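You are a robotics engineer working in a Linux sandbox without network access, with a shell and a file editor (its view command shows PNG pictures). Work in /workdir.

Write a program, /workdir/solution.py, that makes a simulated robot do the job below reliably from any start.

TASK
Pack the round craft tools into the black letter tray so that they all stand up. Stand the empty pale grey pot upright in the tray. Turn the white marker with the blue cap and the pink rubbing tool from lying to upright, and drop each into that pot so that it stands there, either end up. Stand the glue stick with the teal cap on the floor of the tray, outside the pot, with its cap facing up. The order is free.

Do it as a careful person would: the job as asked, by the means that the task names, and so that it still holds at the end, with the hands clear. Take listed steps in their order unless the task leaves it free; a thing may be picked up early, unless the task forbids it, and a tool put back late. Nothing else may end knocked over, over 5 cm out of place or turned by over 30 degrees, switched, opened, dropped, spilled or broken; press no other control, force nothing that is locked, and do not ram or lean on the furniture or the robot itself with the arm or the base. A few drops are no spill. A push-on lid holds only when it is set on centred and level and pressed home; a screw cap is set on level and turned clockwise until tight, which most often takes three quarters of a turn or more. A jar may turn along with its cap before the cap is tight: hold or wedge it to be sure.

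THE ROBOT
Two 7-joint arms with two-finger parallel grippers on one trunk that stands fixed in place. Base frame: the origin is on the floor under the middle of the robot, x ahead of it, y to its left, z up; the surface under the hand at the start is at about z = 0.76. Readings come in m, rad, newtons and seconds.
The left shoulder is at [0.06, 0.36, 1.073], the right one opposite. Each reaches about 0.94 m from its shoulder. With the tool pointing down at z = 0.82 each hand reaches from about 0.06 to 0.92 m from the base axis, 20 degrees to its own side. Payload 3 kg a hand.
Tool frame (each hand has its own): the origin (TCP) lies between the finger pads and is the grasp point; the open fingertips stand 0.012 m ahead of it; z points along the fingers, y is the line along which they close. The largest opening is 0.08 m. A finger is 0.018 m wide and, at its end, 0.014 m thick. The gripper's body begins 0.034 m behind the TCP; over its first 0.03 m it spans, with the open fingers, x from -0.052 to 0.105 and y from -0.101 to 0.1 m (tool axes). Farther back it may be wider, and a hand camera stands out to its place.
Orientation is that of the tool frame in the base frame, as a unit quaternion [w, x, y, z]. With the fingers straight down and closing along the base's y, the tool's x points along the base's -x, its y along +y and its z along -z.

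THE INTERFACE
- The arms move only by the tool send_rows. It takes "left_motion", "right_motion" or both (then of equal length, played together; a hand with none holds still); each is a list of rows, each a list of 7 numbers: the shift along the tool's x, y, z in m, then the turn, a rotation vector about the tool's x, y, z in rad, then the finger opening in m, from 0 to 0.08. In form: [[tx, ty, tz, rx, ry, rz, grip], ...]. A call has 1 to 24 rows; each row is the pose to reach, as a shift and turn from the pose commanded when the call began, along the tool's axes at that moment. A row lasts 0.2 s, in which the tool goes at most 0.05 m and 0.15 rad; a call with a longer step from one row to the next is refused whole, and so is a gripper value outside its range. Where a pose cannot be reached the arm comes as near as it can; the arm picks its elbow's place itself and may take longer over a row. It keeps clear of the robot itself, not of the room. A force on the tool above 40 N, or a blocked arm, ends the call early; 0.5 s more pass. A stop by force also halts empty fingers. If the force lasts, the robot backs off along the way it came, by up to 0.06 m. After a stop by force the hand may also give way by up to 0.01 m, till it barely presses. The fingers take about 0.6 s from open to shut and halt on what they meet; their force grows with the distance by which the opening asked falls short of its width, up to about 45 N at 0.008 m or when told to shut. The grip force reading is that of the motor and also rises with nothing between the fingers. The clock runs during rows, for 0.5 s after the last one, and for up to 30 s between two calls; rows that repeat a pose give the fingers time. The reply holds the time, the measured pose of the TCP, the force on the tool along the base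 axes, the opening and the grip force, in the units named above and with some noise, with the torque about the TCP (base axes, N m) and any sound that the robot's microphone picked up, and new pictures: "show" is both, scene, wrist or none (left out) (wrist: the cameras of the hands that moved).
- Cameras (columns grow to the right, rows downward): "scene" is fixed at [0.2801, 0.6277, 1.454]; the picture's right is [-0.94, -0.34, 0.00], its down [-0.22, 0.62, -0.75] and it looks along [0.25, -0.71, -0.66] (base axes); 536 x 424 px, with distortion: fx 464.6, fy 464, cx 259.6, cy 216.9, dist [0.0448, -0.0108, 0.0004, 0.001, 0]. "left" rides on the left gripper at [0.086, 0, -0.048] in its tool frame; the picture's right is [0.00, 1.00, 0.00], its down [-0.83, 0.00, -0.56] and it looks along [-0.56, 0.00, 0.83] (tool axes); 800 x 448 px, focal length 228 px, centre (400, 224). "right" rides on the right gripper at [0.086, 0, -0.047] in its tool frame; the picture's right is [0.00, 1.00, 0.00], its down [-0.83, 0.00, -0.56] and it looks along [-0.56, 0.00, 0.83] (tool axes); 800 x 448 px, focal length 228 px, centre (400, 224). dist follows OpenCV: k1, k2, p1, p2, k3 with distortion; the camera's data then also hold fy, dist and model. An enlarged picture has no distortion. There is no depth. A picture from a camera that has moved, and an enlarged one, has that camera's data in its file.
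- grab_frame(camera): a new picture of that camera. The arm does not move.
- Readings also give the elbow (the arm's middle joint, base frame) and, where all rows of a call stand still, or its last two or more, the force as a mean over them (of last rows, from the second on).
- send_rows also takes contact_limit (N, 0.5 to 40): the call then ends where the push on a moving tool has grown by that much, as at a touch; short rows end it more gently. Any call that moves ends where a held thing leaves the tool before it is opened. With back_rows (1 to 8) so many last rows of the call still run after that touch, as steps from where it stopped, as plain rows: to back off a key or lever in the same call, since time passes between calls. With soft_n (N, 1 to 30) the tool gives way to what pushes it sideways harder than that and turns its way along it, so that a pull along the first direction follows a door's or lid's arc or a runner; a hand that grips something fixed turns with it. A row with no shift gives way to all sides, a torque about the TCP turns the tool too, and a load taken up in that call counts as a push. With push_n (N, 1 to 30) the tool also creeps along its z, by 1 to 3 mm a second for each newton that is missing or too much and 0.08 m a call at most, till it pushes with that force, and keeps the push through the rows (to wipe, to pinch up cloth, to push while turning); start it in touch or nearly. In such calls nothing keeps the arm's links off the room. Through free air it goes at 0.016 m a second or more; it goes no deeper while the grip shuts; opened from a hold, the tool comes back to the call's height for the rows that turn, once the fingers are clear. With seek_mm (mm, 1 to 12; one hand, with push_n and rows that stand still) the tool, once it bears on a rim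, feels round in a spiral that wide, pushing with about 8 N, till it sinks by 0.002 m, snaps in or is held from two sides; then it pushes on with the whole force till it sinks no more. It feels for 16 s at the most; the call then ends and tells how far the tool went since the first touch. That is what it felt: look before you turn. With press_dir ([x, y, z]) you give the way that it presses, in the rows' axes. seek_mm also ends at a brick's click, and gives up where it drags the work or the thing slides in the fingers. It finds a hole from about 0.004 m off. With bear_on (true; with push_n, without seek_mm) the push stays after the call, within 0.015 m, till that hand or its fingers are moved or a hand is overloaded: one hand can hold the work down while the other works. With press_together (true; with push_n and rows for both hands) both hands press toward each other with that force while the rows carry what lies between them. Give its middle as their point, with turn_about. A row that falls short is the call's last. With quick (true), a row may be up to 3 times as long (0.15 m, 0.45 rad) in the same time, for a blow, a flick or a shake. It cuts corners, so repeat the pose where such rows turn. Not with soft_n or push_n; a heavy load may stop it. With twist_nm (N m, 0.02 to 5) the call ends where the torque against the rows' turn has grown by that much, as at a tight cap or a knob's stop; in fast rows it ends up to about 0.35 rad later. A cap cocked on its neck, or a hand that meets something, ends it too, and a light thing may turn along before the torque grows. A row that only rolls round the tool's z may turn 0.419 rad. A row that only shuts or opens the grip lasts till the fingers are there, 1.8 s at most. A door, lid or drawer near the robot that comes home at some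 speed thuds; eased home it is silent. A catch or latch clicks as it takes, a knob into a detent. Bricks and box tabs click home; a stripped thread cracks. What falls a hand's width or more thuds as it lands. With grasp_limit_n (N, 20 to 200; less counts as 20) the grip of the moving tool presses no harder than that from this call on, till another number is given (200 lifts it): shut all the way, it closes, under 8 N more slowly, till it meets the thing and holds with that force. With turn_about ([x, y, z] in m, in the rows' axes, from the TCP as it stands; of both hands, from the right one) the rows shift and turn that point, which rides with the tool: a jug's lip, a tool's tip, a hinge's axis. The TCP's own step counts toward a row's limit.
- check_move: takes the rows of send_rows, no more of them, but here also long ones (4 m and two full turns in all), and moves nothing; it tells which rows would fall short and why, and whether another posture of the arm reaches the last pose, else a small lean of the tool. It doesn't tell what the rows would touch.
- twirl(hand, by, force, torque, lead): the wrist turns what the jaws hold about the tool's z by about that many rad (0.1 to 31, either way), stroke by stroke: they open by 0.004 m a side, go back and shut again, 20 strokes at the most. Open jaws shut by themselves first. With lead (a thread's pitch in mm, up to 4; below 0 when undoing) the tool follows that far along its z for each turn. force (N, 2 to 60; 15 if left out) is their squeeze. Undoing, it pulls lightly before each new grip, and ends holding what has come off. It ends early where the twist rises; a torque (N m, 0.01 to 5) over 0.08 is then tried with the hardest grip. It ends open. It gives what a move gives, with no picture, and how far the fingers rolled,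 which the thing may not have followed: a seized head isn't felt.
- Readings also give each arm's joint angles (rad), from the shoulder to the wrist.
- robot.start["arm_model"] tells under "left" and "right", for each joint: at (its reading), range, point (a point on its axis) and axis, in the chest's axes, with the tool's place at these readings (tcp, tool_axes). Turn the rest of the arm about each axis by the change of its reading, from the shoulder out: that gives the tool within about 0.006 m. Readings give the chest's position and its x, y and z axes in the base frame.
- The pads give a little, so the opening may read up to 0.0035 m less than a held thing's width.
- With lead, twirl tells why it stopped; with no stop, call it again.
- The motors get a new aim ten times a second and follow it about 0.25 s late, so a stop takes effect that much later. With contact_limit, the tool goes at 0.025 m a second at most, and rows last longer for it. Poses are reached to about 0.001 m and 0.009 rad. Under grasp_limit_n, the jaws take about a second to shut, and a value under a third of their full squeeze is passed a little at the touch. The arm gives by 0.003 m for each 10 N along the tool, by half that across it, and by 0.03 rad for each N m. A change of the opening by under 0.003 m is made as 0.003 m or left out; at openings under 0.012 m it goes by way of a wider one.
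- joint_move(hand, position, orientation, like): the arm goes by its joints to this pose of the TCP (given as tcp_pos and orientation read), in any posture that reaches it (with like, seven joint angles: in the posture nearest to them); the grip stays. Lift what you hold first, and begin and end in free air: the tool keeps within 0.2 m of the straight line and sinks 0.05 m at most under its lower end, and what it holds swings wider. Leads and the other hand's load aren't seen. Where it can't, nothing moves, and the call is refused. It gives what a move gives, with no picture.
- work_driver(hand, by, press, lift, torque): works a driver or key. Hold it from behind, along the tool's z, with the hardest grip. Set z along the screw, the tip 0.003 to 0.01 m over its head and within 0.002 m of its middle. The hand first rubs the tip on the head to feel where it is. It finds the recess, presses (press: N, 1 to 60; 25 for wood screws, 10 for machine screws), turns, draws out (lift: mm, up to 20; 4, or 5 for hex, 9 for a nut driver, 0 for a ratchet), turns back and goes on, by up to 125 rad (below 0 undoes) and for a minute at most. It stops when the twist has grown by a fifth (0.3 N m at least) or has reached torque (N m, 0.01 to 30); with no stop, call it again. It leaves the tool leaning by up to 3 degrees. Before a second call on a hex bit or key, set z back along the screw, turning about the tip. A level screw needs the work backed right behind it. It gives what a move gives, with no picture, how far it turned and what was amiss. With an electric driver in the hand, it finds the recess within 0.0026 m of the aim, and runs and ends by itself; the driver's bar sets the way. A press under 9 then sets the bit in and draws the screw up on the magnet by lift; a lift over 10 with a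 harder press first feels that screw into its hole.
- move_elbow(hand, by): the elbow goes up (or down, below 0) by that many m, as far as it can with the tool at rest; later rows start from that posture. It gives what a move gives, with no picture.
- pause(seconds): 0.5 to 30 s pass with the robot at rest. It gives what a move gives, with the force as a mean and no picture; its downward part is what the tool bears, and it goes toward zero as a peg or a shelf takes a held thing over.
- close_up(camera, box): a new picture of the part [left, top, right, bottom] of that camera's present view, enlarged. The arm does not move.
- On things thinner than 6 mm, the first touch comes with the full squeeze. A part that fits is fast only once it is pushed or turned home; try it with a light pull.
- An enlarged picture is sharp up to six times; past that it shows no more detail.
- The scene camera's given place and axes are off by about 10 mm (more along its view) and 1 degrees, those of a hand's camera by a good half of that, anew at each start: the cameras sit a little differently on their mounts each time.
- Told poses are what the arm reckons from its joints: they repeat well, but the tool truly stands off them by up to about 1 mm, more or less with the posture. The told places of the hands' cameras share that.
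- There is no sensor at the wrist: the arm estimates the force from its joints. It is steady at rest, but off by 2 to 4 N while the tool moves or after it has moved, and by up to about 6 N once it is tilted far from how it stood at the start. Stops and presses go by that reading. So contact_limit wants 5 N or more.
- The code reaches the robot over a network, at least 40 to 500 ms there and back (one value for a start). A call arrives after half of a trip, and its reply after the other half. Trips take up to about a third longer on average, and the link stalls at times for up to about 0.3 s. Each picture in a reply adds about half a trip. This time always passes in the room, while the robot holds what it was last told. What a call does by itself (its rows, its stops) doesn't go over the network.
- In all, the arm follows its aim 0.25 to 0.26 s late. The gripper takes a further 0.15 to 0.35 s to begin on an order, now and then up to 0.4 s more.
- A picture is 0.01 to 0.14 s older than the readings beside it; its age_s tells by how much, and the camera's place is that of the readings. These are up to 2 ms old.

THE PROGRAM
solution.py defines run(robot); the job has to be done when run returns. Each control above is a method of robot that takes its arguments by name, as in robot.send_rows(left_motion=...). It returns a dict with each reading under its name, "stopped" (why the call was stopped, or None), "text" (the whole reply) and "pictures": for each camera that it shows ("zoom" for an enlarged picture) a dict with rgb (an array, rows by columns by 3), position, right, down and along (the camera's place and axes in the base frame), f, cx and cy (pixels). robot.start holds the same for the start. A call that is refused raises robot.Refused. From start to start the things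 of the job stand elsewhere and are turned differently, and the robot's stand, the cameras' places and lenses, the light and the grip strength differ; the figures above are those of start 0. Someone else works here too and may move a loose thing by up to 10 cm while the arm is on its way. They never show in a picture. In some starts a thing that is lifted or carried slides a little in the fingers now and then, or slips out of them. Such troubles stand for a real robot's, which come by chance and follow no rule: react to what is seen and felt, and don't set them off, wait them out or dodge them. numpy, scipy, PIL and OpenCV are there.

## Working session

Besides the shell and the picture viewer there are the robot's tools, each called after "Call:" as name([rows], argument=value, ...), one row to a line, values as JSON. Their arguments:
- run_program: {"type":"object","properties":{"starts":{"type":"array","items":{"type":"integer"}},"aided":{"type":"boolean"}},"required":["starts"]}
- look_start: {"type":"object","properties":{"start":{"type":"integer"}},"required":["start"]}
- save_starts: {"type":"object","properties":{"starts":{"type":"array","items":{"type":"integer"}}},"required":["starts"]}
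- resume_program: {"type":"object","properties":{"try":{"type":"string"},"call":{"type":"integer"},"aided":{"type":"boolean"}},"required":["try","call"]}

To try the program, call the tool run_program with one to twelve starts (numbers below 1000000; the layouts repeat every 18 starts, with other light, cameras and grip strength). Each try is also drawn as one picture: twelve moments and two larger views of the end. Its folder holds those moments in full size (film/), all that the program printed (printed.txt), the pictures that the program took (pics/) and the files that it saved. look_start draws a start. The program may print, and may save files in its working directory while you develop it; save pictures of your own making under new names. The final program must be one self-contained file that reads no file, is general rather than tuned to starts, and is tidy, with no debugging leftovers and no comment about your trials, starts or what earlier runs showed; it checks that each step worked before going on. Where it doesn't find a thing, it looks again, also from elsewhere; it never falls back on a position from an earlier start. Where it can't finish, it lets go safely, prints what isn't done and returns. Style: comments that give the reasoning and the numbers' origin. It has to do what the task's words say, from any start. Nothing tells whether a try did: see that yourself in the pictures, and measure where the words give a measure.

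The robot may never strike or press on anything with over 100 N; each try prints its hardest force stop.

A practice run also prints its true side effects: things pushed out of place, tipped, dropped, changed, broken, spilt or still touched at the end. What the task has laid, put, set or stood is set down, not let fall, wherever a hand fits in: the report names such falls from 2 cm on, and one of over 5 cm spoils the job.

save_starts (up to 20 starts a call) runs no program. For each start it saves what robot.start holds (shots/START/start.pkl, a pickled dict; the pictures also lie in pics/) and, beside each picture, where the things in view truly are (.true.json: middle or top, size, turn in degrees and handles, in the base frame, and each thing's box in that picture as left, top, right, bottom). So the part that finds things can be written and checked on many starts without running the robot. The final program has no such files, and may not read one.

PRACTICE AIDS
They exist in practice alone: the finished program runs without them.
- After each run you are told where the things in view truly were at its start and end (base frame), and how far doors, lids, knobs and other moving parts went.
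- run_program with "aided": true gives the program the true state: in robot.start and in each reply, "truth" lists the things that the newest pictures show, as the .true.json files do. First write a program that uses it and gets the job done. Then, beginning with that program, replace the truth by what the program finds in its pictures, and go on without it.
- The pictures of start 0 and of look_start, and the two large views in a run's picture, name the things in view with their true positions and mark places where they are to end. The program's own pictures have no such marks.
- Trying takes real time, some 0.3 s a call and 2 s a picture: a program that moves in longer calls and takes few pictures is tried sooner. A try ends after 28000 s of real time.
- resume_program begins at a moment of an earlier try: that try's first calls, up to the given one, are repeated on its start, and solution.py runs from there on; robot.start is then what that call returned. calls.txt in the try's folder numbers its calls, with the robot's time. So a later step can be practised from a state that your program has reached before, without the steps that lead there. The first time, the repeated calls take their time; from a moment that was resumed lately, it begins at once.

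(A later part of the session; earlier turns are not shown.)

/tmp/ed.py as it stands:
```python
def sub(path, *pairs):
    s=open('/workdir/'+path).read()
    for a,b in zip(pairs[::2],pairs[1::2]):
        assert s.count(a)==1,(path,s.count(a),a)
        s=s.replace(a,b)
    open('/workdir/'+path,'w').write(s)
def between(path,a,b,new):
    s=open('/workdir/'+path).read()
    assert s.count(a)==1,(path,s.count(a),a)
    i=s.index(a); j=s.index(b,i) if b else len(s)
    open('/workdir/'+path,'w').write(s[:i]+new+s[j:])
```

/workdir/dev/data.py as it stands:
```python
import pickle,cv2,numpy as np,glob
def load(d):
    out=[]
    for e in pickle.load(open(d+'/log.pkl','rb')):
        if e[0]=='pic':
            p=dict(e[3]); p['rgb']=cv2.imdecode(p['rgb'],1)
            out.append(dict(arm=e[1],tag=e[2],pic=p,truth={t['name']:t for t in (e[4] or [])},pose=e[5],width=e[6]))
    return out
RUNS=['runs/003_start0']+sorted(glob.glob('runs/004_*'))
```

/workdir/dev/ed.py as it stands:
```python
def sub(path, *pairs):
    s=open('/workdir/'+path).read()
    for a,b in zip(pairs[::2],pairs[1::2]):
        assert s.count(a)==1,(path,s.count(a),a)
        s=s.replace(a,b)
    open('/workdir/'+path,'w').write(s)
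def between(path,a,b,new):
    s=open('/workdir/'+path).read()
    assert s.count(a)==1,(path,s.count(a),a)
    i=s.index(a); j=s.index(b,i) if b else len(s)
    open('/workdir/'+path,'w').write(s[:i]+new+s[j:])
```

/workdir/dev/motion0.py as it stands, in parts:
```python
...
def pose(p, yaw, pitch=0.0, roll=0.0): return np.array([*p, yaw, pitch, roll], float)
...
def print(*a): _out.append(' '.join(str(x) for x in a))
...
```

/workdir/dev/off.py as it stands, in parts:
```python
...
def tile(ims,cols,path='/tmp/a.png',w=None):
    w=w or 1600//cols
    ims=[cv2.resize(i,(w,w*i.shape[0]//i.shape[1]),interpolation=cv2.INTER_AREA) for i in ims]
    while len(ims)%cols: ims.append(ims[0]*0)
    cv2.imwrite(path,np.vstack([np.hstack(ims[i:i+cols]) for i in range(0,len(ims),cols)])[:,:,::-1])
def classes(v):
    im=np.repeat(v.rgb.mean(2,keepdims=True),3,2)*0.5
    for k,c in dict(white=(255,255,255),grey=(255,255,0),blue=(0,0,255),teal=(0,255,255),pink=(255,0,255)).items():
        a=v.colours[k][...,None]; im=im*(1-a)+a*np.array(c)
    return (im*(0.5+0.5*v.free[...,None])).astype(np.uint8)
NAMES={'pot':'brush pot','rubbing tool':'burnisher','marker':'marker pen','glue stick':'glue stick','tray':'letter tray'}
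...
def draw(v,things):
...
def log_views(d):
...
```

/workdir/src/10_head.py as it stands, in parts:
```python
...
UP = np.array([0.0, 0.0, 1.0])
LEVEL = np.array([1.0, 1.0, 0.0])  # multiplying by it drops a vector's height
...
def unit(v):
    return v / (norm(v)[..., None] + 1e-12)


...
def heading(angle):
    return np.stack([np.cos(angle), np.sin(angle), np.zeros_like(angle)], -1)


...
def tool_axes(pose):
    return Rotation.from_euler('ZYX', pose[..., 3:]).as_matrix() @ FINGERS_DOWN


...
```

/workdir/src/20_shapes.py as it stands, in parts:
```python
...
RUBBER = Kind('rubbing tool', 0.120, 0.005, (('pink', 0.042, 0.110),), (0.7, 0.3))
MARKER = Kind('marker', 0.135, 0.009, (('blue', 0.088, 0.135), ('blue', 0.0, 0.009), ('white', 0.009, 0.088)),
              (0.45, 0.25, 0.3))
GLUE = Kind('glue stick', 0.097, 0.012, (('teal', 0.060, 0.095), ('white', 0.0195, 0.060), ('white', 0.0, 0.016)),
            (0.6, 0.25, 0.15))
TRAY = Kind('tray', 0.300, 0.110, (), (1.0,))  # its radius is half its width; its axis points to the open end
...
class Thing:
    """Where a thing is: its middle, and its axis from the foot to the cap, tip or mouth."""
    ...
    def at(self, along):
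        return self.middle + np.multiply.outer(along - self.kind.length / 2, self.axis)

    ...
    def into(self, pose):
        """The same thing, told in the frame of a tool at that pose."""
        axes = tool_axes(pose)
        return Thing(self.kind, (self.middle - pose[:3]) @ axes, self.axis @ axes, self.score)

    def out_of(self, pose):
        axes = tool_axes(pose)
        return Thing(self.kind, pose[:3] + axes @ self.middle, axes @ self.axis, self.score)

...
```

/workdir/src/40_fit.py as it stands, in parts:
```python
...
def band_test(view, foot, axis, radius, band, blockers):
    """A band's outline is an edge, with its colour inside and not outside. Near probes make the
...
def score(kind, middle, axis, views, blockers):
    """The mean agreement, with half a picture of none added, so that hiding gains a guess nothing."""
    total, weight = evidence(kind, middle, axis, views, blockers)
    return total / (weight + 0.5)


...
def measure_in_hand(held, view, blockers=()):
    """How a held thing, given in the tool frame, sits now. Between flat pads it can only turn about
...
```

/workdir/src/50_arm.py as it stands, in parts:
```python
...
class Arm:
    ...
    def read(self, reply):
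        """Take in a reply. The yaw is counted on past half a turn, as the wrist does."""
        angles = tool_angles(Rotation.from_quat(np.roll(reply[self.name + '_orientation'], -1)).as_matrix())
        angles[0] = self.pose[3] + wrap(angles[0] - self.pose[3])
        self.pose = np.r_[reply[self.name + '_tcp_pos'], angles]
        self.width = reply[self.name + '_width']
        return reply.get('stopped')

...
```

Call:
run_program(starts=[75,46,47,48], aided=true)

```text
start 75: the program ran to its end; ended at 831 s after 493 calls; force stops 0; side effects: tray was pushed out of place; picture: runs/011_start75/film.png
truly, at the start (base frame, m): brush pot middle [0.465, 0.043, 0.807], turned 100.0 degrees; tray top [0.445, -0.373, 0.764], turned -165.0 degrees; marker pen middle [0.431, 0.364, 0.769], turned 50.0 degrees; burnisher middle [0.769, 0.078, 0.772], turned -140.0 degrees; glue stick middle [0.381, 0.12, 0.808], turned 152.0 degrees; white backing board middle [0.733, 0.268, 0.761], turned -77.0 degrees; small leaf transfer middle [0.782, -0.194, 0.76], its own corners [[0.746, -0.188, 0.76], [0.769, -0.205, 0.76], [0.796, -0.204, 0.76], [0.818, -0.186, 0.76]], 100% lying open; spent backing paper middle [0.762, 0.234, 0.763], its own corners [[0.734, 0.248, 0.763], [0.732, 0.222, 0.763], [0.79, 0.225, 0.763], [0.792, 0.241, 0.763]], 100% lying open; glue gun switch middle [0.685, -0.44, 0.792], slid to 0.0 (shut 0.0, open 0.008)
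truly, at the end (base frame, m): brush pot middle [0.41, -0.448, 0.811], turned 46.0 degrees; tray top [0.375, -0.465, 0.764], turned -125.0 degrees; marker pen middle [0.392, -0.442, 0.835], turned 27.0 degrees; burnisher middle [0.405, -0.455, 0.813], turned -169.0 degrees; glue stick middle [0.489, -0.474, 0.812], turned -147.0 degrees; letter tray middle [0.375, -0.465, 0.792], turned -125.0 degrees; old wood plaque middle [0.7, 0.665, 0.766], turned -94.0 degrees
truly, parts that move: glue gun switch slides from 0 (shut) to 8 (open) mm: 0 at the start, 0 to 0 on the way, 0 at the end; glue gun trigger slides from 0 (shut) to 12 (open) mm: -0 at the start, -0 to -0 on the way, -0 at the end; loaded glue stick slides from 0 (shut) to 50 (open) mm: 0 at the start, 0 to 0 on the way, 0 at the end
All four things stand in the tray.
tries [5, 1, 6, 4] cpu 108 lean [29, 19]

start 46: the program ran to its end; ended at 939 s after 499 calls; force stops 0; side effects: none; picture: runs/011_start46/film.png
truly, at the start (base frame, m): brush pot middle [0.442, 0.016, 0.807], turned -3.0 degrees; tray top [0.45, -0.269, 0.764], turned 8.0 degrees; marker pen middle [0.463, 0.132, 0.769], turned -8.0 degrees; burnisher middle [0.769, 0.078, 0.772], turned -140.0 degrees; glue stick middle [0.366, 0.057, 0.808], turned 60.0 degrees; letter tray middle [0.45, -0.269, 0.792], turned 8.0 degrees; white backing board middle [0.733, 0.268, 0.761], turned -77.0 degrees; spent backing paper middle [0.762, 0.234, 0.763], its own corners [[0.734, 0.248, 0.763], [0.732, 0.222, 0.763], [0.79, 0.225, 0.763], [0.792, 0.241, 0.763]], 100% lying open; printout middle [0.801, 0.304, 0.763], its own corners [[0.741, 0.379, 0.763], [0.744, 0.227, 0.763], [0.86, 0.229, 0.763],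 [0.857, 0.381, 0.761]], 100% lying open; glue gun switch middle [0.685, -0.44, 0.792], slid to 0.0 (shut 0.0, open 0.008); bare wood plaque middle [0.71, 0.47, 0.766], turned -87.0 degrees; lid middle [0.91, 0.4, 0.839], turned -100.0 degrees; hot glue gun middle [0.72, -0.405, 0.775], turned -90.0 degrees; glue gun trigger middle [0.72, -0.408, 0.775], slid to -0.0 (shut 0.0, open 0.012); olive sprig transfer middle [0.79, 0.113, 0.767], its own corners [[0.79, 0.126, 0.767], [0.754, 0.097, 0.767], [0.823, 0.111, 0.767], [0.828, 0.13, 0.767]], 100% lying open; loaded glue stick middle [0.685, -0.473, 0.776], slid to 0.0 (shut 0.0, open 0.05)
truly, at the end (base frame, m): brush pot middle [0.446, -0.206, 0.811], turned 4.0 degrees; tray top [0.445, -0.264, 0.764], turned 8.0 degrees; marker pen middle [0.434, -0.206, 0.833], turned 163.0 degrees; burnisher middle [0.448, -0.187, 0.825], turned 107.0 degrees; glue stick middle [0.47, -0.323, 0.812], turned -108.0 degrees
truly, parts that move: glue gun switch slides from 0 (shut) to 8 (open) mm: 0 at the start, 0 to 0 on the way, 0 at the end; glue gun trigger slides from 0 (shut) to 12 (open) mm: -0 at the start, -0 to -0 on the way, -0 at the end; loaded glue stick slides from 0 (shut) to 50 (open) mm: 0 at the start, 0 to 0 on the way, 0 at the end
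All four things stand in the tray.
tries [3, 1, 8, 3] cpu 103 lean [15, 24]

start 47: the program ran to its end; ended at 717 s after 436 calls; force stops 0; side effects: none; picture: runs/011_start47/film.png
truly, at the start (base frame, m): brush pot middle [0.63, 0.012, 0.807], turned 176.0 degrees; tray top [0.523, -0.246, 0.764], turned -30.0 degrees; marker pen middle [0.574, 0.181, 0.769], turned -140.0 degrees; burnisher middle [0.819, 0.128, 0.772], turned -140.0 degrees; glue stick middle [0.487, 0.008, 0.808], turned -75.0 degrees; letter tray middle [0.523, -0.246, 0.792], turned -30.0 degrees; glue gun switch middle [0.735, -0.39, 0.792], slid to 0.0 (shut 0.0, open 0.008); hot glue gun middle [0.77, -0.355, 0.775], turned -90.0 degrees; glue gun trigger middle [0.77, -0.358, 0.775], slid to -0.0 (shut 0.0, open 0.012); loaded glue stick middle [0.735, -0.423, 0.776], slid to 0.0 (shut 0.0, open 0.05); silicone glue mat middle [0.775, -0.37, 0.761], turned -88.0 degrees; small leaf transfer middle [0.832, -0.144, 0.76], its own corners [[0.796, -0.139, 0.76], [0.819, -0.155, 0.76], [0.846, -0.154, 0.76], [0.868, -0.136, 0.76]], 100% lying open; large leaf transfer middle [0.886, -0.165, 0.76], its own corners [[0.869, -0.14, 0.76], [0.854, -0.165, 0.76], [0.901, -0.192, 0.76], [0.92, -0.167, 0.76]], 100% lying open
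truly, at the end (base frame, m): brush pot middle [0.549, -0.179, 0.811], turned -142.0 degrees; tray top [0.527, -0.247, 0.764], turned -29.0 degrees; marker pen middle [0.557, -0.191, 0.833], turned 98.0 degrees; burnisher middle [0.54, -0.202, 0.825], turned -114.0 degrees; glue stick middle [0.519, -0.117, 0.812], turned -137.0 degrees
truly, parts that move: glue gun switch slides from 0 (shut) to 8 (open) mm: 0 at the start, 0 to 0 on the way, 0 at the end; glue gun trigger slides from 0 (shut) to 12 (open) mm: -0 at the start, -0 to -0 on the way, -0 at the end; loaded glue stick slides from 0 (shut) to 50 (open) mm: 0 at the start, 0 to 0 on the way, 0 at the end
All four things stand in the tray.
tries [3, 6, 1, 3] cpu 93 lean [20, 23]

start 48: the program ran to its end; ended at 786 s after 486 calls; force stops 0; side effects: none; picture: runs/011_start48/film.png
truly, at the start (base frame, m): brush pot middle [0.551, 0.157, 0.807], turned 32.0 degrees; tray top [0.522, -0.381, 0.764], turned -178.0 degrees; marker pen middle [0.445, 0.32, 0.769], turned 67.0 degrees; burnisher middle [0.819, 0.078, 0.772], turned -140.0 degrees; glue stick middle [0.416, 0.066, 0.808], turned 23.0 degrees; white backing board middle [0.783, 0.268, 0.761], turned -77.0 degrees; spent backing paper middle [0.812, 0.234, 0.763], its own corners [[0.784, 0.248, 0.763], [0.782, 0.222, 0.763], [0.84, 0.225, 0.763], [0.842, 0.241, 0.763]], 100% lying open; bare wood plaque middle [0.76, 0.47, 0.766], turned -87.0 degrees; letter tray middle [0.522, -0.381, 0.792], turned -178.0 degrees
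truly, at the end (base frame, m): brush pot middle [0.526, -0.325, 0.811], turned 95.0 degrees; tray top [0.536, -0.397, 0.764], turned 175.0 degrees; marker pen middle [0.516, -0.313, 0.833], turned 150.0 degrees; burnisher middle [0.519, -0.346, 0.826], turned -117.0 degrees; glue stick middle [0.601, -0.294, 0.812], turned 66.0 degrees
truly, parts that move: glue gun switch slides from 0 (shut) to 8 (open) mm: 0 at the start, 0 to 0 on the way, 0 at the end; glue gun trigger slides from 0 (shut) to 12 (open) mm: -0 at the start, -0 to -0 on the way, -0 at the end; loaded glue stick slides from 0 (shut) to 50 (open) mm: 0 at the start, 0 to 0 on the way, 0 at the end
All four things stand in the tray.
tries [3, 2, 7, 3] cpu 101 lean [10, 23]
```

```bash
cd /workdir && for s in 75 48; do python dev/brief.py runs/011_start$s | grep -E "==|BELIEF|TRAY NOW|STOP|DELIVER|lower" | head -9 | cut -c1-150; done; for s in 75 46 47 48; do python dev/brief.py runs/011_start$s | grep -oE "CHOOSE \w{3}|ASIDE \w{3}|NUDGE \w{3}|SLIP|DROPPED|PICK FAILED|FIND|STOP \w+ \w+|REFUSED|TRAY NOW" | tr '\n' ',' | sed 's/CHOOSE //g; s/stopped in/force/g'; echo; done
```

```text
== runs/011_start75
 67.8 BELIEF SHIFT [.07 -.056 .]
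 75.1 DELIVER final False
 86.8 DELIVER aside True
 99.6 TRAY NOW tra [.453 -.384 .76] tilt 90 yaw 100 s .63 ERR [-2 1] tilt 0 z [.76, .825]
 305.7 STOP stopped in row 8 (right hand): the force on the tool changed by as muc short by [-. -. .005 -. -.002 -.005] {'step': .005, 'contact_limit'
 332.2 STOP stopped in row 8 (right hand): the force on the tool changed by as muc short by [-. -. .006 -.005 .003 -.004] {'step': .005, 'contact_limi
 390.4 DELIVER aside True
 444.6 DELIVER aside True
== runs/011_start48
 63.9 BELIEF SHIFT [.073 .018 .]
 69.4 DELIVER final False
 80.1 DELIVER aside True
 92.9 TRAY NOW tra [.596 -.362 .76] tilt 90 yaw 93 s .00 ERR [68 39] tilt 0 z [.76, .825]
 106.5 TRAY NOW tra [.532 -.395 .76] tilt 90 yaw 86 s .66 ERR [-2 2] tilt 0 z [.76, .825]
 365.3 DELIVER aside True
 451.3 DELIVER aside True
 690.5 lower True 4.8
pot,TRAY NOW,pot,PICK FAILED,pot,rub,mar,DROPPED,ASIDE mar,STOP force,PICK FAILED,ASIDE mar,STOP force,PICK FAILED,NUDGE mar,ASIDE pot,ASIDE mar,pot,TRAY NOW,pot,mar,glu,DROPPED,NUDGE glu,ASIDE glu,glu,
pot,TRAY NOW,TRAY NOW,pot,rub,mar,DROPPED,NUDGE mar,ASIDE pot,ASIDE mar,SLIP,ASIDE mar,SLIP,ASIDE mar,SLIP,ASIDE mar,pot,mar,SLIP,mar,glu,DROPPED,ASIDE glu,glu,
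pot,PICK FAILED,TRAY NOW,pot,TRAY NOW,TRAY NOW,pot,REFUSED,rub,STOP fell short,rub,DROPPED,NUDGE rub,NUDGE rub,ASIDE rub,SLIP,rub,REFUSED,mar,glu,DROPPED,ASIDE glu,glu,
pot,TRAY NOW,TRAY NOW,pot,rub,SLIP,rub,mar,DROPPED,NUDGE mar,NUDGE mar,ASIDE pot,NUDGE mar,ASIDE mar,pot,mar,SLIP,mar,glu,DROPPED,ASIDE glu,glu,
```

```bash
cd /workdir && cat > dev/traypos.py <<'EOF'
import sys,pickle,numpy as np
np.set_printoptions(precision=3,suppress=True)
for d in sys.argv[1:]:
    L=pickle.load(open(d+'/log.pkl','rb')); last=None
    for i,e in enumerate(L[:-1]):
        t=next((t for t in e[4] or [] if t['name']=='letter tray'),None)
        if t:
            now=np.r_[t['centre'][:2],t['yaw']/500]
            if last is not None and np.abs(now-last[1]).max()>.003: print(d[5:],f'#{last[0]}-{i}',e[2],((now-last[1])*[1000,1000,500]).round())
            last=i,now
EOF
python dev/traypos.py runs/011*; awk '$1>440 && $1<560' runs/011_start75/out.txt | grep -v "search [gm]" | cut -c1-170
```

```text
011_start46 #69-70  [-2.  3.  0.]
011_start48 #8-14 deliver [  6. -20. 356.]
011_start48 #14-20 inspect [ 6.  4. -2.]
011_start75 #13-14 deliver [  9. -12.  -5.]
011_start75 #80-86 approach [  5. 119.  12.]
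011_start75 #89-90 deliver [ -83. -196.   32.]
 444.6   STOP stopped in row 11 (left hand): the force on the tool changed by as muc short by [-0.     0.     0.012 -0.004  0.002 -0.   ] {'step': 0.0015, 'contact_limit'
 444.6   lower True 1.9
 444.6   DELIVER aside True
 459.1   done: ['rub']
 459.1 CHOOSE pot 1.2 s ('left', array([0.545, 0.039, 0.841, 0.698, 0.   , 0.   ]), 0.029, 0.0)
 468.9   #86 track pot [0.57  0.01  0.808] tilt 0 yaw 0 sc 0.51 ERR [ 0 -1  1] tilt 0 z [0.76, 0.855] was 0.77/1.00
 472.6   #87 track pot [0.569 0.01  0.808] tilt 0 yaw 0 sc 0.43 ERR [-1 -1  1] tilt 0 z [0.76, 0.855] was 0.56/0.86
 475.0   #88 track pot [0.57  0.012 0.808] tilt 0 yaw 0 sc 0.40 ERR [0 1 1] tilt 0 z [0.76, 0.855] was 0.48/0.77
 478.2   grip 0.0053 None
 479.5   #89 inhand d [ 0.  0. -1.] 0.0 pot [0.569 0.012 0.839] tilt 0 yaw -70 sc 0.37 ERR [-1 -2  2] tilt 0 z [0.79, 0.885]
 479.5   carry 20 top 0.872 goal [ 0.416 -0.278  0.844  0.262  0.     0.   ]
 484.8   #90 inhand d [0. 0. 0.] 0.0 pot [ 0.426 -0.316  0.839] tilt 0 yaw 98 sc 0.38 ERR [-1 -2  1] tilt 0 z [0.79, 0.886]
 490.5   STOP stopped in row 14 (left hand): the force on the tool changed by as muc short by [-0.    -0.     0.007  0.001 -0.     0.   ] {'step': 0.0015, 'contact_limit'
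 490.5   lower True -2.8
 507.7 TRAY NOW tra [ 0.376 -0.462  0.76 ] tilt 90 yaw 144 s 0.62 ERR [0 1] tilt 0 z [0.76, 0.825]
 507.7   #94 search pot [ 0.426 -0.313  0.808] tilt 0 yaw 0 sc 0.72 ERR [0 1 1] tilt 0 z [0.76, 0.855] seen 3
 507.7   #94 search rub [ 0.424 -0.318  0.812] tilt 33 yaw -169 sc 0.63 ERR [3 2 3] tilt 90 z [0.755, 0.864] seen 4
 507.7   #94 potsearch rub [ 0.423 -0.318  0.814] tilt 33 yaw -166 sc 0.61 ERR [2 2 5] tilt 90 z [0.755, 0.864] seen 4
 507.7   done: ['rub']
 507.7 CHOOSE pot 1.4 s ('right', array([ 0.464, -0.313,  0.852,  1.571,  0.   ,  0.   ]), 0.029, 0.5)
 517.6   #95 track pot [ 0.426 -0.313  0.808] tilt 0 yaw 0 sc 0.55 ERR [0 1 1] tilt 0 z [0.76, 0.855] was 0.82/1.00
 521.4   #96 track pot [ 0.427 -0.313  0.808] tilt 0 yaw 0 sc 0.49 ERR [1 1 1] tilt 0 z [0.76, 0.855] was 0.60/0.85
 523.8   #97 track pot [ 0.427 -0.313  0.808] tilt 0 yaw 0 sc 0.43 ERR [1 1 1] tilt 0 z [0.76, 0.855] was 0.49/0.78
 527.0   grip 0.0055 None
 528.3   #98 inhand d [ 0.  0. -0.] 0.0 pot [ 0.426 -0.313  0.838] tilt 0 yaw 180 sc 0.39 ERR [-1  0  0] tilt 0 z [0.79, 0.885]
 528.3   carry 8 top 0.937 goal [ 0.448 -0.445  0.855  1.571  0.     0.   ]
 531.9   #99 inhand d [0. 0. 0.] 0.0 pot [ 0.41  -0.444  0.88 ] tilt 0 yaw 18 sc 0.40 ERR [-1  1  1] tilt 0 z [0.831, 0.927]
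 538.6   STOP stopped in row 11 (right hand): the force on the tool changed by as mu short by [ 0.001 -0.001  0.011  0.001  0.    -0.003] {'step': 0.0015, 'contact_limit'
 538.6   lower True 0.9
 552.2   #103 search pot [ 0.412 -0.445  0.811] tilt 0 yaw 0 sc 0.72 ERR [0 1 0] tilt 0 z [0.764, 0.859] seen 3
 552.2   #103 search rub [ 0.411 -0.451  0.815] tilt 33 yaw -172 sc 0.64 ERR [4 1 2] tilt 90 z [0.759, 0.868] seen 4
 552.2   #103 potsearch rub [ 0.41  -0.452  0.817] tilt 32 yaw -173 sc 0.63 ERR [3 0 4] tilt 90 z [0.759, 0.868] seen 4
 552.2   done: ['pot', 'rub']
 552.2 CHOOSE marker 1.5 s ('right', array([0.48 , 0.271, 0.774, 3.14 , 0.645, 0.   ]), 0.042, 0.05)
```

```bash
cd /workdir && awk '$1>400 && $1<444' runs/011_start75/out.txt | grep -v "search [gpr]" | cut -c1-180; cat > /tmp/t.py <<'EOF'
exec(open('dev/off.py').read())
L=pickle.load(open('runs/011_start75/log.pkl','rb')); I=[76,79,80,81]; pickle.dump([L[i] for i in I]+L[-1:],open('/tmp/log.pkl','wb'))
V=log_views('/tmp'); tile([v.rgb for v in V],2,w=640)
for v in V: print(v.pose,[(n[:3],t['centre'],t['yaw']) for n,t in v.truth.items() if n in('letter tray','marker pen')])
EOF
python /tmp/t.py
```

```text
 404.0   done: ['rub']
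 404.0 ASIDE marker 0.8 s ('left', array([ 0.504, -0.354,  0.787, -4.459,  0.312, -0.368]), 0.026, 1.56)
 416.3   #77 track mar [ 0.52  -0.397  0.774] tilt 89 yaw 111 sc 0.55 ERR [0 0 0] tilt 126 z [0.759, 0.788] was 0.74/1.00
 420.1   #78 track mar [ 0.519 -0.397  0.774] tilt 89 yaw 112 sc 0.44 ERR [-1  0  0] tilt 126 z [0.759, 0.788] was 0.59/0.90
 422.6   #79 track mar [ 0.519 -0.397  0.774] tilt 89 yaw 112 sc 0.36 ERR [-1  0  0] tilt 126 z [0.759, 0.788] was 0.44/0.79
 425.8   grip 0.0163 None
 427.1   #80 inhand d [ -1.   0. -14.] 0.31 mar [ 0.518 -0.393  0.817] tilt 106 yaw 106 sc 0.30 ERR [-4  4 14] tilt 122 z [0.789, 0.818]
 427.1   carry 50 top 0.915 goal [0.569 0.27  0.781 0.    0.034 0.   ]
 439.4   #81 inhand d [-1.  0. -0.] 0.0 mar [0.532 0.27  0.799] tilt 90 yaw -0 sc 0.25 ERR [ 2 -2 12] tilt 102 z [0.759, 0.815]
[ 0.642 -0.065  0.999  0.601  0.144  0.007] [('mar', [0.52, -0.397, 0.774], 111.0)]
[ 0.502 -0.355  0.793 -4.447  0.315 -0.36 ] [('mar', [0.52, -0.397, 0.774], 111.0), ('let', [0.455, -0.385, 0.792], -170.0)]
[ 0.502 -0.355  0.817 -4.448  0.312 -0.371] [('mar', [0.522, -0.397, 0.803], 110.0), ('let', [0.455, -0.385, 0.792], -170.0)]
[ 0.57   0.27   0.811 -0.004  0.032 -0.002] [('mar', [0.53, 0.272, 0.787], -2.0)]
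```

View /tmp/a.png

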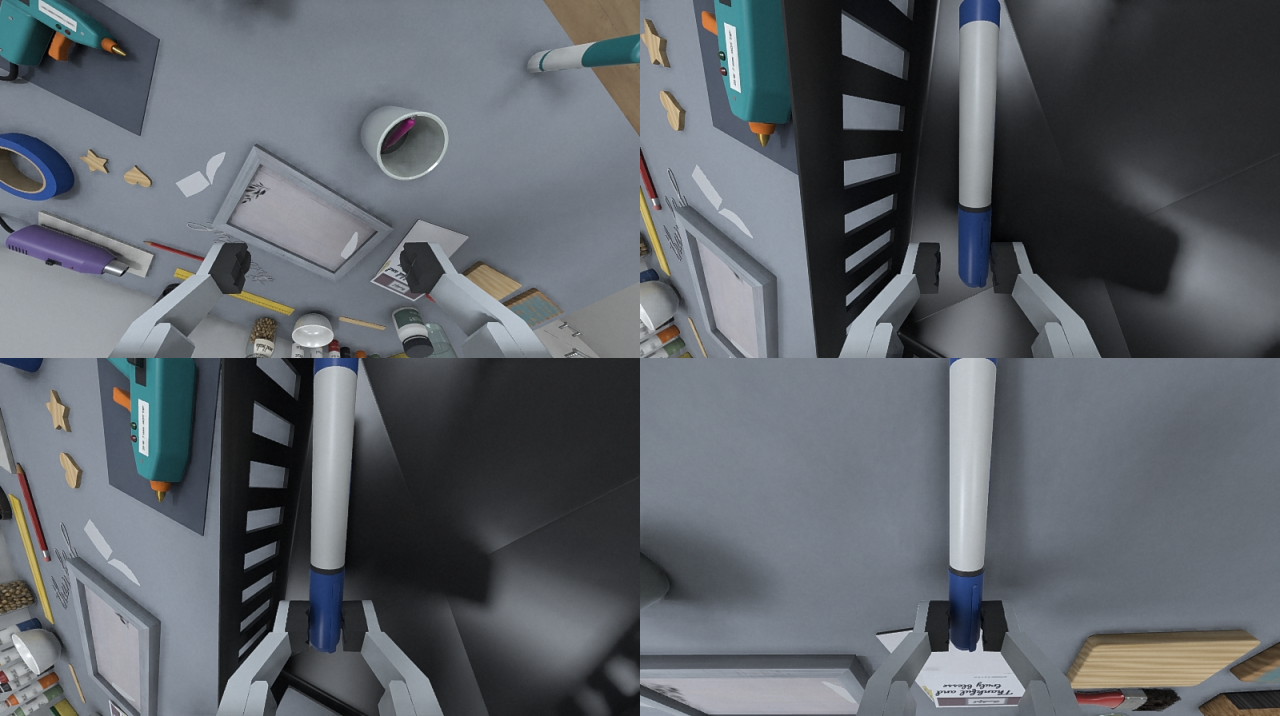

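```bash
cd /workdir && sed -n '1,/^def rim_test/p' src/40_fit.py; cat >> /tmp/t.py <<'EOF'
v=V[2]; true=Thing(MARKER,np.array([.522,-.397,.803]),heading(np.radians(110.))); held=true.into(v.pose); print(held)
got=measure_in_hand(held,v); print(got)
for h in (held,got):
    t=h.out_of(v.pose)
    print([ (round(float((a*w).sum()),2),round(float(w.sum()),2)) for a,w in (band_test(v,t.at(0.)[None],t.axis[None],.009,b,()) for b in MARKER.bands)])
tile([draw(v,[held.out_of(v.pose)])[:,250:550],draw(v,[got.out_of(v.pose)])[:,250:550],classes(v)[:,250:550]],3,w=300)
EOF
python /tmp/t.py | tail -4 | sed 's/Thing(kind=.*shares=//'
```

```text
# ---------------------------------------------------------------------------- finding things
# A guess at a thing's pose is scored by probes on both sides of the outline that it would have
# in each picture. Every test gives (agreement, weight) for each probe, and works on many guesses
# at once. A probe that is hidden or outside the picture has no weight.

def in_sight(view, points, blockers):
    """Whether points can be seen past the walls of other things."""
    seen = np.ones(points.shape[:-1], bool)
    ray = view.place - points
    for thing in blockers:
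        if thing.kind is TRAY:
            share = np.clip((TABLE + TRAY_HEIGHT - points[..., 2]) / np.maximum(ray[..., 2], 1e-3), 0, 1)
            at_top = points + share[..., None] * ray
            seen &= (depth_in_tray(thing, points) > 0) == (depth_in_tray(thing, at_top) > 0)
        else:
            frame = np.column_stack([*across(thing.axis), thing.axis])
            start, way = (points - thing.middle) @ frame, ray @ frame
            a, b = dot(way * LEVEL, way) + 1e-9, dot(way * LEVEL, start)
            square = b * b - a * (dot(start * LEVEL, start) - thing.kind.radius ** 2)
            for sign in (-1, 1):
                share = (sign * np.sqrt(np.abs(square)) - b) / a
                beyond = np.abs(start[..., 2] + share * way[..., 2]) > thing.kind.length / 2
                seen &= (square < 0) | (share < 0) | beyond
    return seen


def silhouette(view, foot, axis, start, end, radius):
    """Points round the outline that a piece of a cylinder shows to the camera."""
    level = dot(view.place - foot, axis)[:, None]
    radial = view.place - foot - level * axis
    graze = np.arccos(np.minimum(1, radius / norm(radial)))[:, None]
    # An end whose face is seen shows its far arc in the outline, any other its near arc.
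    arcs = [graze + np.linspace(0, 2, 9) * (np.pi * face - graze) for face in (level > end, level < start)]
    flank = np.linspace(start, end, 7)[1:-1]
    angle = np.hstack([arcs[0], -graze + 0 * flank, arcs[1][:, ::-1], graze + 0 * flank])[..., None]
    along = np.where(graze > 0, np.r_[[end] * 9, flank[::-1], [start] * 9, flank], np.clip(level, start, end))
    toward, axis = unit(radial)[:, None], axis[:, None]
    return foot[:, None] + along[..., None] * axis + radius * (
        np.cos(angle) * toward + np.sin(angle) * np.cross(axis, toward))


def band_test(view, foot, axis, radius, band, blockers):
    """A band's outline is an edge, with its colour inside and not outside. Near probes make the
    fit sharp, far ones lead a poor guess to it. Pale colours fade where they mirror the table,
    so for them the bare edge counts more."""
    colour, start, end = band
    line = silhouette(view, foot, axis, start, end, radius)
    pixels = view.project(line)
    middles, steps = (pixels[:, 1:] + pixels[:, :-1]) / 2, np.diff(pixels, axis=1)
    outward = unit(steps)[..., ::-1] * [-1, 1]
    thick = (view.focal * min(radius, 0.015) / norm(line.mean(1) - view.place))[:, None, None]

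    def drop(image, reach):
        return sample(image, middles - reach * outward) - sample(image, middles + reach * outward)

    coloured = np.mean([drop(view.colours[colour], 1.2 + share * thick) for share in (0, 0.25, 0.7)], 0)
    edge = np.tanh(np.abs(drop(view.tones, 1.2 + 0.03 * thick)).sum(-1) / 0.2)
    share = 0.5 if colour in ('grey', 'white') else 0.2
    weight = norm(steps) / (norm(steps).sum(1, keepdims=True) + 1e-9) * sample(view.free, middles)
    return share * edge + (1 - share) * coloured, weight * in_sight(view, (line[:, 1:] + line[:, :-1]) / 2, blockers)


def paddle_test(view, foot, axis, blockers):
    """Below the rubbing tool's round handle the pink goes on in a flat paddle. Pairs of probes along
    the axis fix where it ends, there and at the top. They are 4 mm wide, as it may be seen edge on."""
    breadth = 0.002 * unit(np.cross(axis, view.place - foot))[:, None]
    pink, weight = [], 1 / 4
    for along in [(0.0035, 0.009, 0.025, 0.1075), (-0.0005, -0.004, -0.008, 0.1125)]:
        probes = foot[:, None] + np.array(along)[:, None] * axis[:, None]
        pink.append(np.max([sample(view.colours['pink'], view.project(probes + k * breadth)) for k in (-1, 0, 1)], 0))
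        weight = weight * sample(view.free, view.project(probes)) * in_sight(view, probes, blockers)
    return pink[0] - pink[1], weight


def rim_test(view, foot, axis, blockers):
(0.45, 0.25, 0.3)), middle=array([0.039, 0.002, 0.028]), axis=array([-0.948, -0.032, -0.316]), score=0.0)
(0.45, 0.25, 0.3)), middle=array([0.039, 0.002, 0.028]), axis=array([-0.948, -0.032, -0.316]), score=np.float64(0.30150976087193104))
[(0.17, 0.41), (0.14, 0.52), (0.74, 1.0)]
[(0.18, 0.41), (0.14, 0.52), (0.74, 1.0)]
```

View /tmp/a.png

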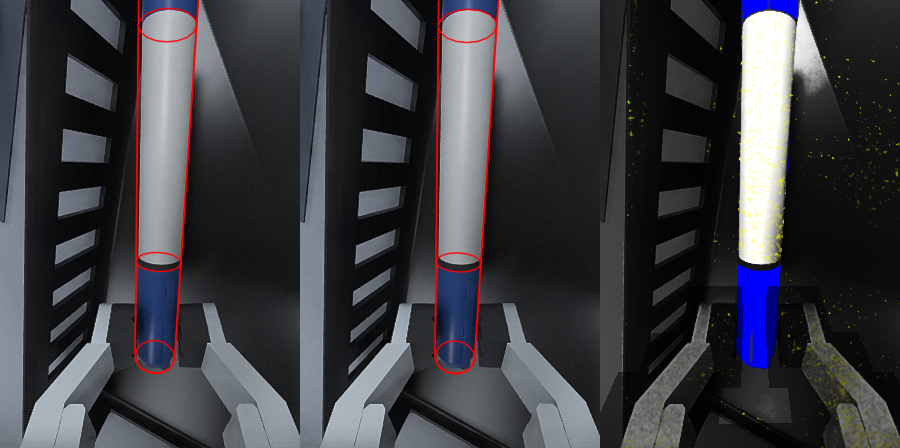

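```bash
cd /workdir && cat >> /tmp/t.py <<'EOF'
h0=Thing(MARKER,held.middle*[1,0,1],unit(held.axis*[1,0,1])); tray=Thing(TRAY,np.array([.453,-.384,.76]),heading(np.radians(100.)))
for bl in ((),[tray]):
  print('--')
  for turn in np.arange(-.2,.5,.1):
    best=max(((score(MARKER,t.middle,t.axis,[v],bl)[0],s,t) for s in np.arange(-.008,.0081,.001) for R in [Rotation.from_rotvec([0,turn,0])] for t in [Thing(MARKER,R.apply(h0.middle+s*h0.axis),R.apply(h0.axis)).out_of(v.pose)]),key=lambda x:x[0]); t=best[2]
    print(round(turn,1),np.round(best[:2],3),[(round(float((a*w).sum()),2),round(float(w.sum()),2)) for a,w in (band_test(v,t.at(0.)[None],t.axis[None],.009,b,bl) for b in MARKER.bands)])
EOF
python /tmp/t.py | tail -16
```

```text
--
-0.2 [0.178 0.003] [(0.2, 0.38), (0.05, 1.0), (0.38, 1.0)]
-0.1 [0.17  0.006] [(0.21, 0.4), (0.01, 1.0), (0.37, 1.0)]
0.0 [ 0.202 -0.002] [(0.18, 0.53), (0.05, 0.46), (0.47, 0.99)]
0.1 [0.23  0.003] [(0.22, 0.44), (0.08, 0.39), (0.43, 0.92)]
0.2 [0.282 0.006] [(0.28, 0.46), (0.07, 0.29), (0.5, 0.86)]
0.3 [0.256 0.006] [(0.27, 0.49), (0.0, 0.0), (0.41, 0.82)]
0.4 [0.218 0.007] [(0.2, 0.42), (0.0, 0.0), (0.38, 0.81)]
--
-0.2 [0.178 0.003] [(0.2, 0.38), (0.05, 1.0), (0.38, 1.0)]
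-0.1 [0.17  0.006] [(0.21, 0.4), (0.01, 1.0), (0.37, 1.0)]
0.0 [ 0.202 -0.002] [(0.18, 0.53), (0.05, 0.46), (0.47, 0.99)]
0.1 [0.23  0.003] [(0.22, 0.44), (0.08, 0.39), (0.43, 0.92)]
0.2 [0.282 0.006] [(0.28, 0.46), (0.07, 0.29), (0.5, 0.86)]
0.3 [0.256 0.006] [(0.27, 0.49), (0.0, 0.0), (0.41, 0.82)]
0.4 [0.218 0.007] [(0.2, 0.42), (0.0, 0.0), (0.38, 0.81)]
```

```bash
cd /workdir && cat dev/inhand_test.py; time python dev/inhand_test.py 2>&1 | tail -8
```

```text
"""in-hand measure: perturb the prior about the true pose, see what comes back"""
exec(open('dev/off.py').read())
import os
K={k.name:k for k in (RUBBER,MARKER,GLUE)}
if not os.path.exists('/tmp/held.pkl') or len(sys.argv)>1:
    H=[]
    for d in sorted(glob.glob('runs/00[6-9]*')+glob.glob('runs/01*')):
        if not os.path.exists(d+'/log.pkl'): continue
        for i,v in enumerate(log_views(d)):
            if v.tag in ('','deliver') and v.width>0.008 and v.truth:
                k=RUBBER if v.width<.012 else MARKER if v.width<.02 else GLUE
                if NAMES[k.name] in v.truth: H.append((d,i,k.name,v.__dict__|{'camera':v.camera.__dict__}))
    pickle.dump(H,open('/tmp/held.pkl','wb'))
H=pickle.load(open('/tmp/held.pkl','rb'))
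R={}; ims=[]
for d,i,kn,D in H:
    v=View.__new__(View); v.__dict__.update(D); v.camera=Camera(); v.camera.__dict__.update(D['camera']); k=K[kn]
    tr=v.truth[NAMES[kn]]; A=tool_axes(v.pose); m=(np.array(tr['centre'])-v.pose[:3])@A; m[1]=0
    # true slope from the truth tilt
    el=np.radians(tr['tilt'] if k is not GLUE else 90-tr['tilt']); pitch=v.pose[4]
    if abs(pitch)<0.1: slope=0.0
    else:
        if el<0.3: el=np.arcsin(np.clip((np.diff(tr['foot_top_z'])[0]-2*k.radius)/k.length,0,1))*(-1 if (k is RUBBER) else 1)*(k is not GLUE)+(k is GLUE)*el
        slope=np.pi/2-pitch-el
    ax=-np.array([np.sin(slope),0,np.cos(slope)])
    best=max([Thing(k,m,s*ax) for s in (1,-1)],key=lambda t:score(k,t.out_of(v.pose).middle,t.out_of(v.pose).axis,[v],())[0])
    if k is RUBBER and os.environ.get('P'):
        b=best.out_of(v.pose); ss=np.r_[np.arange(-.006,.012,.002),np.arange(.102,.119,.002)]; print((sample(v.colours['pink'],v.project(b.at(ss)[None]))[0]*9).round().astype(int))
    if k is GLUE and os.environ.get('G'):
        b=best.out_of(v.pose); ss=np.arange(.012,.028,.001); P=b.at(ss); rad=v.place-b.middle; rad=unit(rad-(rad@b.axis)*b.axis); print((sample(v.colours['teal'],v.project((P+.012*rad)[None]))[0]*9).round().astype(int))
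    for turn,slide in [(0,0),(10,0),(-20,.005)]:
        Q=Rotation.from_rotvec([0,np.radians(turn),0])
        prior=Thing(k,Q.apply(best.middle+slide*ax),Q.apply(best.axis))
        r=measure_in_hand(prior,v)
        s=np.sign(best.axis@ax)
        ang=np.degrees(np.arctan2(-s*r.axis[0],-s*r.axis[2])-slope)
        if turn==0 and abs(ang)>3.5 and k is not RUBBER: print(d,i,kn,round(ang,1)); ims.append(draw(v,[r.out_of(v.pose)])[100:,260:540])
        R.setdefault((kn,slope==0,turn,slide),[]).append((ang,1000*norm(r.ends-best.ends)[0 if s>0 else 1]))
for key,v in R.items():
    v=np.array(v); print(key,len(v),'ang mean %.1f rms %.1f max %.1f | foot mm rms %.1f max %.1f'%(v[:,0].mean(),np.sqrt((v[:,0]**2).mean()),np.abs(v[:,0]).max(),np.sqrt((v[:,1]**2).mean()),v[:,1].max()))
if ims: tile(ims[:10],5,w=320)
('marker', np.False_, 10, 0) 14 ang mean -0.7 rms 1.6 max 2.7 | foot mm rms 3.5 max 5.4
('marker', np.False_, -20, 0.005) 14 ang mean -0.7 rms 1.7 max 2.9 | foot mm rms 3.6 max 5.8
('glue stick', True, 0, 0) 7 ang mean 0.0 rms 0.0 max 0.0 | foot mm rms 2.5 max 3.7
('glue stick', True, 10, 0) 7 ang mean 1.6 rms 4.1 max 10.0 | foot mm rms 6.3 max 14.1
('glue stick', True, -20, 0.005) 7 ang mean -0.8 rms 1.2 max 2.0 | foot mm rms 3.0 max 3.7
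('glue stick', np.False_, 0, 0) 12 ang mean 0.0 rms 0.0 max 0.0 | foot mm rms 1.2 max 2.5
('glue stick', np.False_, 10, 0) 12 ang mean 1.3 rms 3.1 max 10.0 | foot mm rms 4.7 max 14.7
('glue stick', np.False_, -20, 0.005) 12 ang mean -0.6 rms 3.7 max 12.1 | foot mm rms 5.5 max 17.6
real	0m13.297s
user	0m11.956s
sys	0m0.505s
```

```bash
cd /workdir && cat > dev/inhand2.py <<'EOF'
"""in-hand measure on the first look after a lift, where the truth is simple"""
exec(open('dev/off.py').read())
import os
K={k.name:k for k in (RUBBER,MARKER,GLUE)}
if not os.path.exists('/tmp/held2.pkl'):
    H=[]
    for d in sorted(glob.glob('runs/00[678]*')+glob.glob('runs/01*')):
        L=pickle.load(open(d+'/log.pkl','rb'))
        for i,e in enumerate(L[:-1]):
            if e[2]=='' and e[6]>.008:
                k=RUBBER if e[6]<.012 else MARKER if e[6]<.02 else GLUE
                a,b=(next((t for t in x[4] if t['name']==NAMES[k.name]),None) for x in (L[i-1],e))
                if a and b and abs(np.diff(a['foot_top_z'])-np.diff(b['foot_top_z']))<.004: H.append((d[5:]+'#%d'%i,k.name,b,[e,L[-1]]))
    pickle.dump(H,open('/tmp/held2.pkl','wb'))
R={}
for d,kn,tr,L in pickle.load(open('/tmp/held2.pkl','rb')):
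    pickle.dump(L,open('/tmp/log.pkl','wb')); v=log_views('/tmp')[0]; k=K[kn]; h=np.diff(tr['foot_top_z'])[0]
    if k is RUBBER or (k is MARKER and h>.04): continue
    ax=UP if h>.09 else tool_axes(v.pose)@[1,0,0]*LEVEL
    if h<.09: y=tool_axes(v.pose)[:,1]; ax=unit(np.cross(y,UP))
    c=[Thing(k,np.array(tr['centre']),s*ax).into(v.pose) for s in (1,-1)]
    for t in c: t.middle[1]=0
    best=max(c,key=lambda t:score(k,t.out_of(v.pose).middle,t.out_of(v.pose).axis,[v],())[0]); slope=round(np.degrees(np.arccos(abs(best.axis[2])))/30)*30
    for turn,slide in [(0,0),(10,0),(-20,.005)]:
        Q=Rotation.from_rotvec([0,np.radians(turn),0]); t0=time.time()
        r=measure_in_hand(Thing(k,Q.apply(best.middle+slide*best.axis),Q.apply(best.axis)),v); dt=time.time()-t0
        ang=np.degrees(np.arcsin(np.cross(best.axis,r.axis)[1]))
        if turn==0 and abs(ang)>4: print(d,kn,slope,round(ang),end='; ')
        R.setdefault((kn,'up' if h>.09 else 'roll' if abs(v.pose[5])>.1 else 'lie'),{}).setdefault(turn,[]).append(ang)
print(round(dt,2),'s')
for key,D in R.items(): print(key,len(D[0]),*('| rms %.1f max %.0f'%(np.sqrt(np.mean(np.square(a))),np.abs(a).max()) for a in D.values()))
EOF
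python dev/inhand2.py; cp src/40_fit.py /tmp/40_old.py; python - <<'EOF'
exec(open('dev/ed.py').read())
between('src/40_fit.py','def measure_in_hand(',None,'''def measure_in_hand(held, view, blockers=()):
    """How a held thing, given in the tool frame, sits now. Between flat pads it can only turn about
    the closing line and slide along itself, so all of that is tried, coarsely and then finely. It may
    also sit a trifle aside or askew, which matters to nothing but the fit. The camera sees the turn
    edge on and can be some 4 degrees out, so a change has to earn its place by a better fit, and a
    turn of under 5 degrees, which topples nothing, is taken for none."""
    axes, best = tool_axes(view.pose), np.zeros(4)
    for spans, counts in [((0.8, 0.024, 0.0, 0.03), (10, 8, 0, 1)), ((0.12, 0.005, 0.0015, 0.015), (4, 4, 1, 1)),
                          ((0.03, 0.001, 0.0007, 0.007), (3, 2, 1, 1))]:
        grid = np.array(list(product(*(np.linspace(-span, span, 2 * n + 1) for span, n in zip(spans, counts)))))
        turn, slide, aside, askew = (best + grid).T[..., None]
        turn *= np.abs(turn) > 0.09
        rotation = Rotation.from_rotvec(turn * [0, 1, 0]) * Rotation.from_rotvec(askew * np.cross(held.axis, [0, 1, 0]))
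        axis, middle = rotation.apply(held.axis), rotation.apply(held.middle + slide * held.axis)
        value = score(held.kind, view.pose[:3] + (middle + aside * [0, 1, 0]) @ axes.T, axis @ axes.T, [view], blockers)
        i = (value - (0.015 * (turn != 0) + 0.05 * np.abs(turn) + 2 * np.abs(slide) + 0.2 * np.abs(askew))[:, 0]).argmax()
        best = np.r_[turn[i], slide[i], aside[i], askew[i]]
    rotation = Rotation.from_rotvec([0, best[0], 0])
    return Thing(held.kind, rotation.apply(held.middle + best[1] * held.axis), rotation.apply(held.axis), value[i])
''')
EOF
python dev/inhand2.py
```

```text
007_start19#62 marker 60 -5; 007_start24#120 glue stick 30 -48; 010_start42#46 marker 60 12; 010_start59#47 marker 90 -5; 010_start62#65 glue stick 90 9; 011_start47#120 glue stick 60 5; 011_start75#80 marker 60 10; 0.09 s
('marker', 'lie') 50 | rms 0.0 max 0 | rms 1.9 max 4 | rms 2.4 max 7
('glue stick', 'up') 30 | rms 8.8 max 48 | rms 2.9 max 10 | rms 9.4 max 49
('glue stick', 'lie') 14 | rms 1.4 max 5 | rms 1.2 max 2 | rms 1.8 max 5
('marker', 'roll') 15 | rms 4.6 max 12 | rms 5.3 max 10 | rms 5.6 max 12
('glue stick', 'roll') 7 | rms 3.2 max 9 | rms 4.1 max 10 | rms 3.0 max 7
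007_start19#62 marker 60 -5; 007_start24#120 glue stick 30 -48; 010_start59#47 marker 90 -7; 0.12 s
('marker', 'lie') 50 | rms 0.0 max 0 | rms 1.9 max 4 | rms 2.4 max 7
('glue stick', 'up') 30 | rms 8.8 max 48 | rms 3.4 max 10 | rms 10.1 max 49
('glue stick', 'lie') 14 | rms 0.0 max 0 | rms 1.2 max 3 | rms 5.5 max 20
('marker', 'roll') 15 | rms 2.2 max 7 | rms 4.4 max 10 | rms 6.8 max 20
('glue stick', 'roll') 7 | rms 0.0 max 0 | rms 4.4 max 10 | rms 3.7 max 9
```

```bash
cd /workdir && sed -i 's/(0.8, 0.024, 0.0, 0.03), (10, 8, 0, 1)/(0.8, 0.024, 0.0, 0.03), (12, 12, 0, 2)/' src/40_fit.py && python dev/inhand2.py; grep -E "#1(19|20|21) " runs/007_start24/out.txt | cut -c1-170; cat > /tmp/t.py <<'EOF'
exec(open('dev/off.py').read())
L=pickle.load(open('runs/007_start24/log.pkl','rb')); I=[119,120]; pickle.dump([L[i] for i in I]+L[-1:],open('/tmp/log.pkl','wb'))
V=log_views('/tmp'); tile([v.rgb for v in V],2,w=500); print(V[1].pose)
EOF
python /tmp/t.py
```

```text
007_start19#62 marker 60 -5; 007_start24#120 glue stick 30 -48; 010_start59#47 marker 90 -7; 0.13 s
('marker', 'lie') 50 | rms 0.0 max 0 | rms 1.9 max 4 | rms 2.2 max 7
('glue stick', 'up') 30 | rms 8.7 max 48 | rms 2.7 max 10 | rms 10.2 max 50
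('glue stick', 'lie') 14 | rms 0.0 max 0 | rms 1.1 max 3 | rms 1.9 max 6
('marker', 'roll') 15 | rms 2.2 max 7 | rms 4.7 max 10 | rms 3.7 max 7
('glue stick', 'roll') 7 | rms 0.0 max 0 | rms 4.2 max 10 | rms 3.8 max 8
 805.4   #119 track mar [0.518 0.04  0.768] tilt 90 yaw 1 sc 0.51 ERR [-1  0 -1] tilt 0 z [0.76, 0.778]
 811.4   #120 inhand d [-8. -0.  9.] 0.26 mar [0.519 0.04  0.785] tilt 75 yaw 1 sc 0.36 ERR [-1  0 16] tilt 0 z [0.76, 0.778]
[0.564 0.04  0.804 0.015 0.639 0.001]
```

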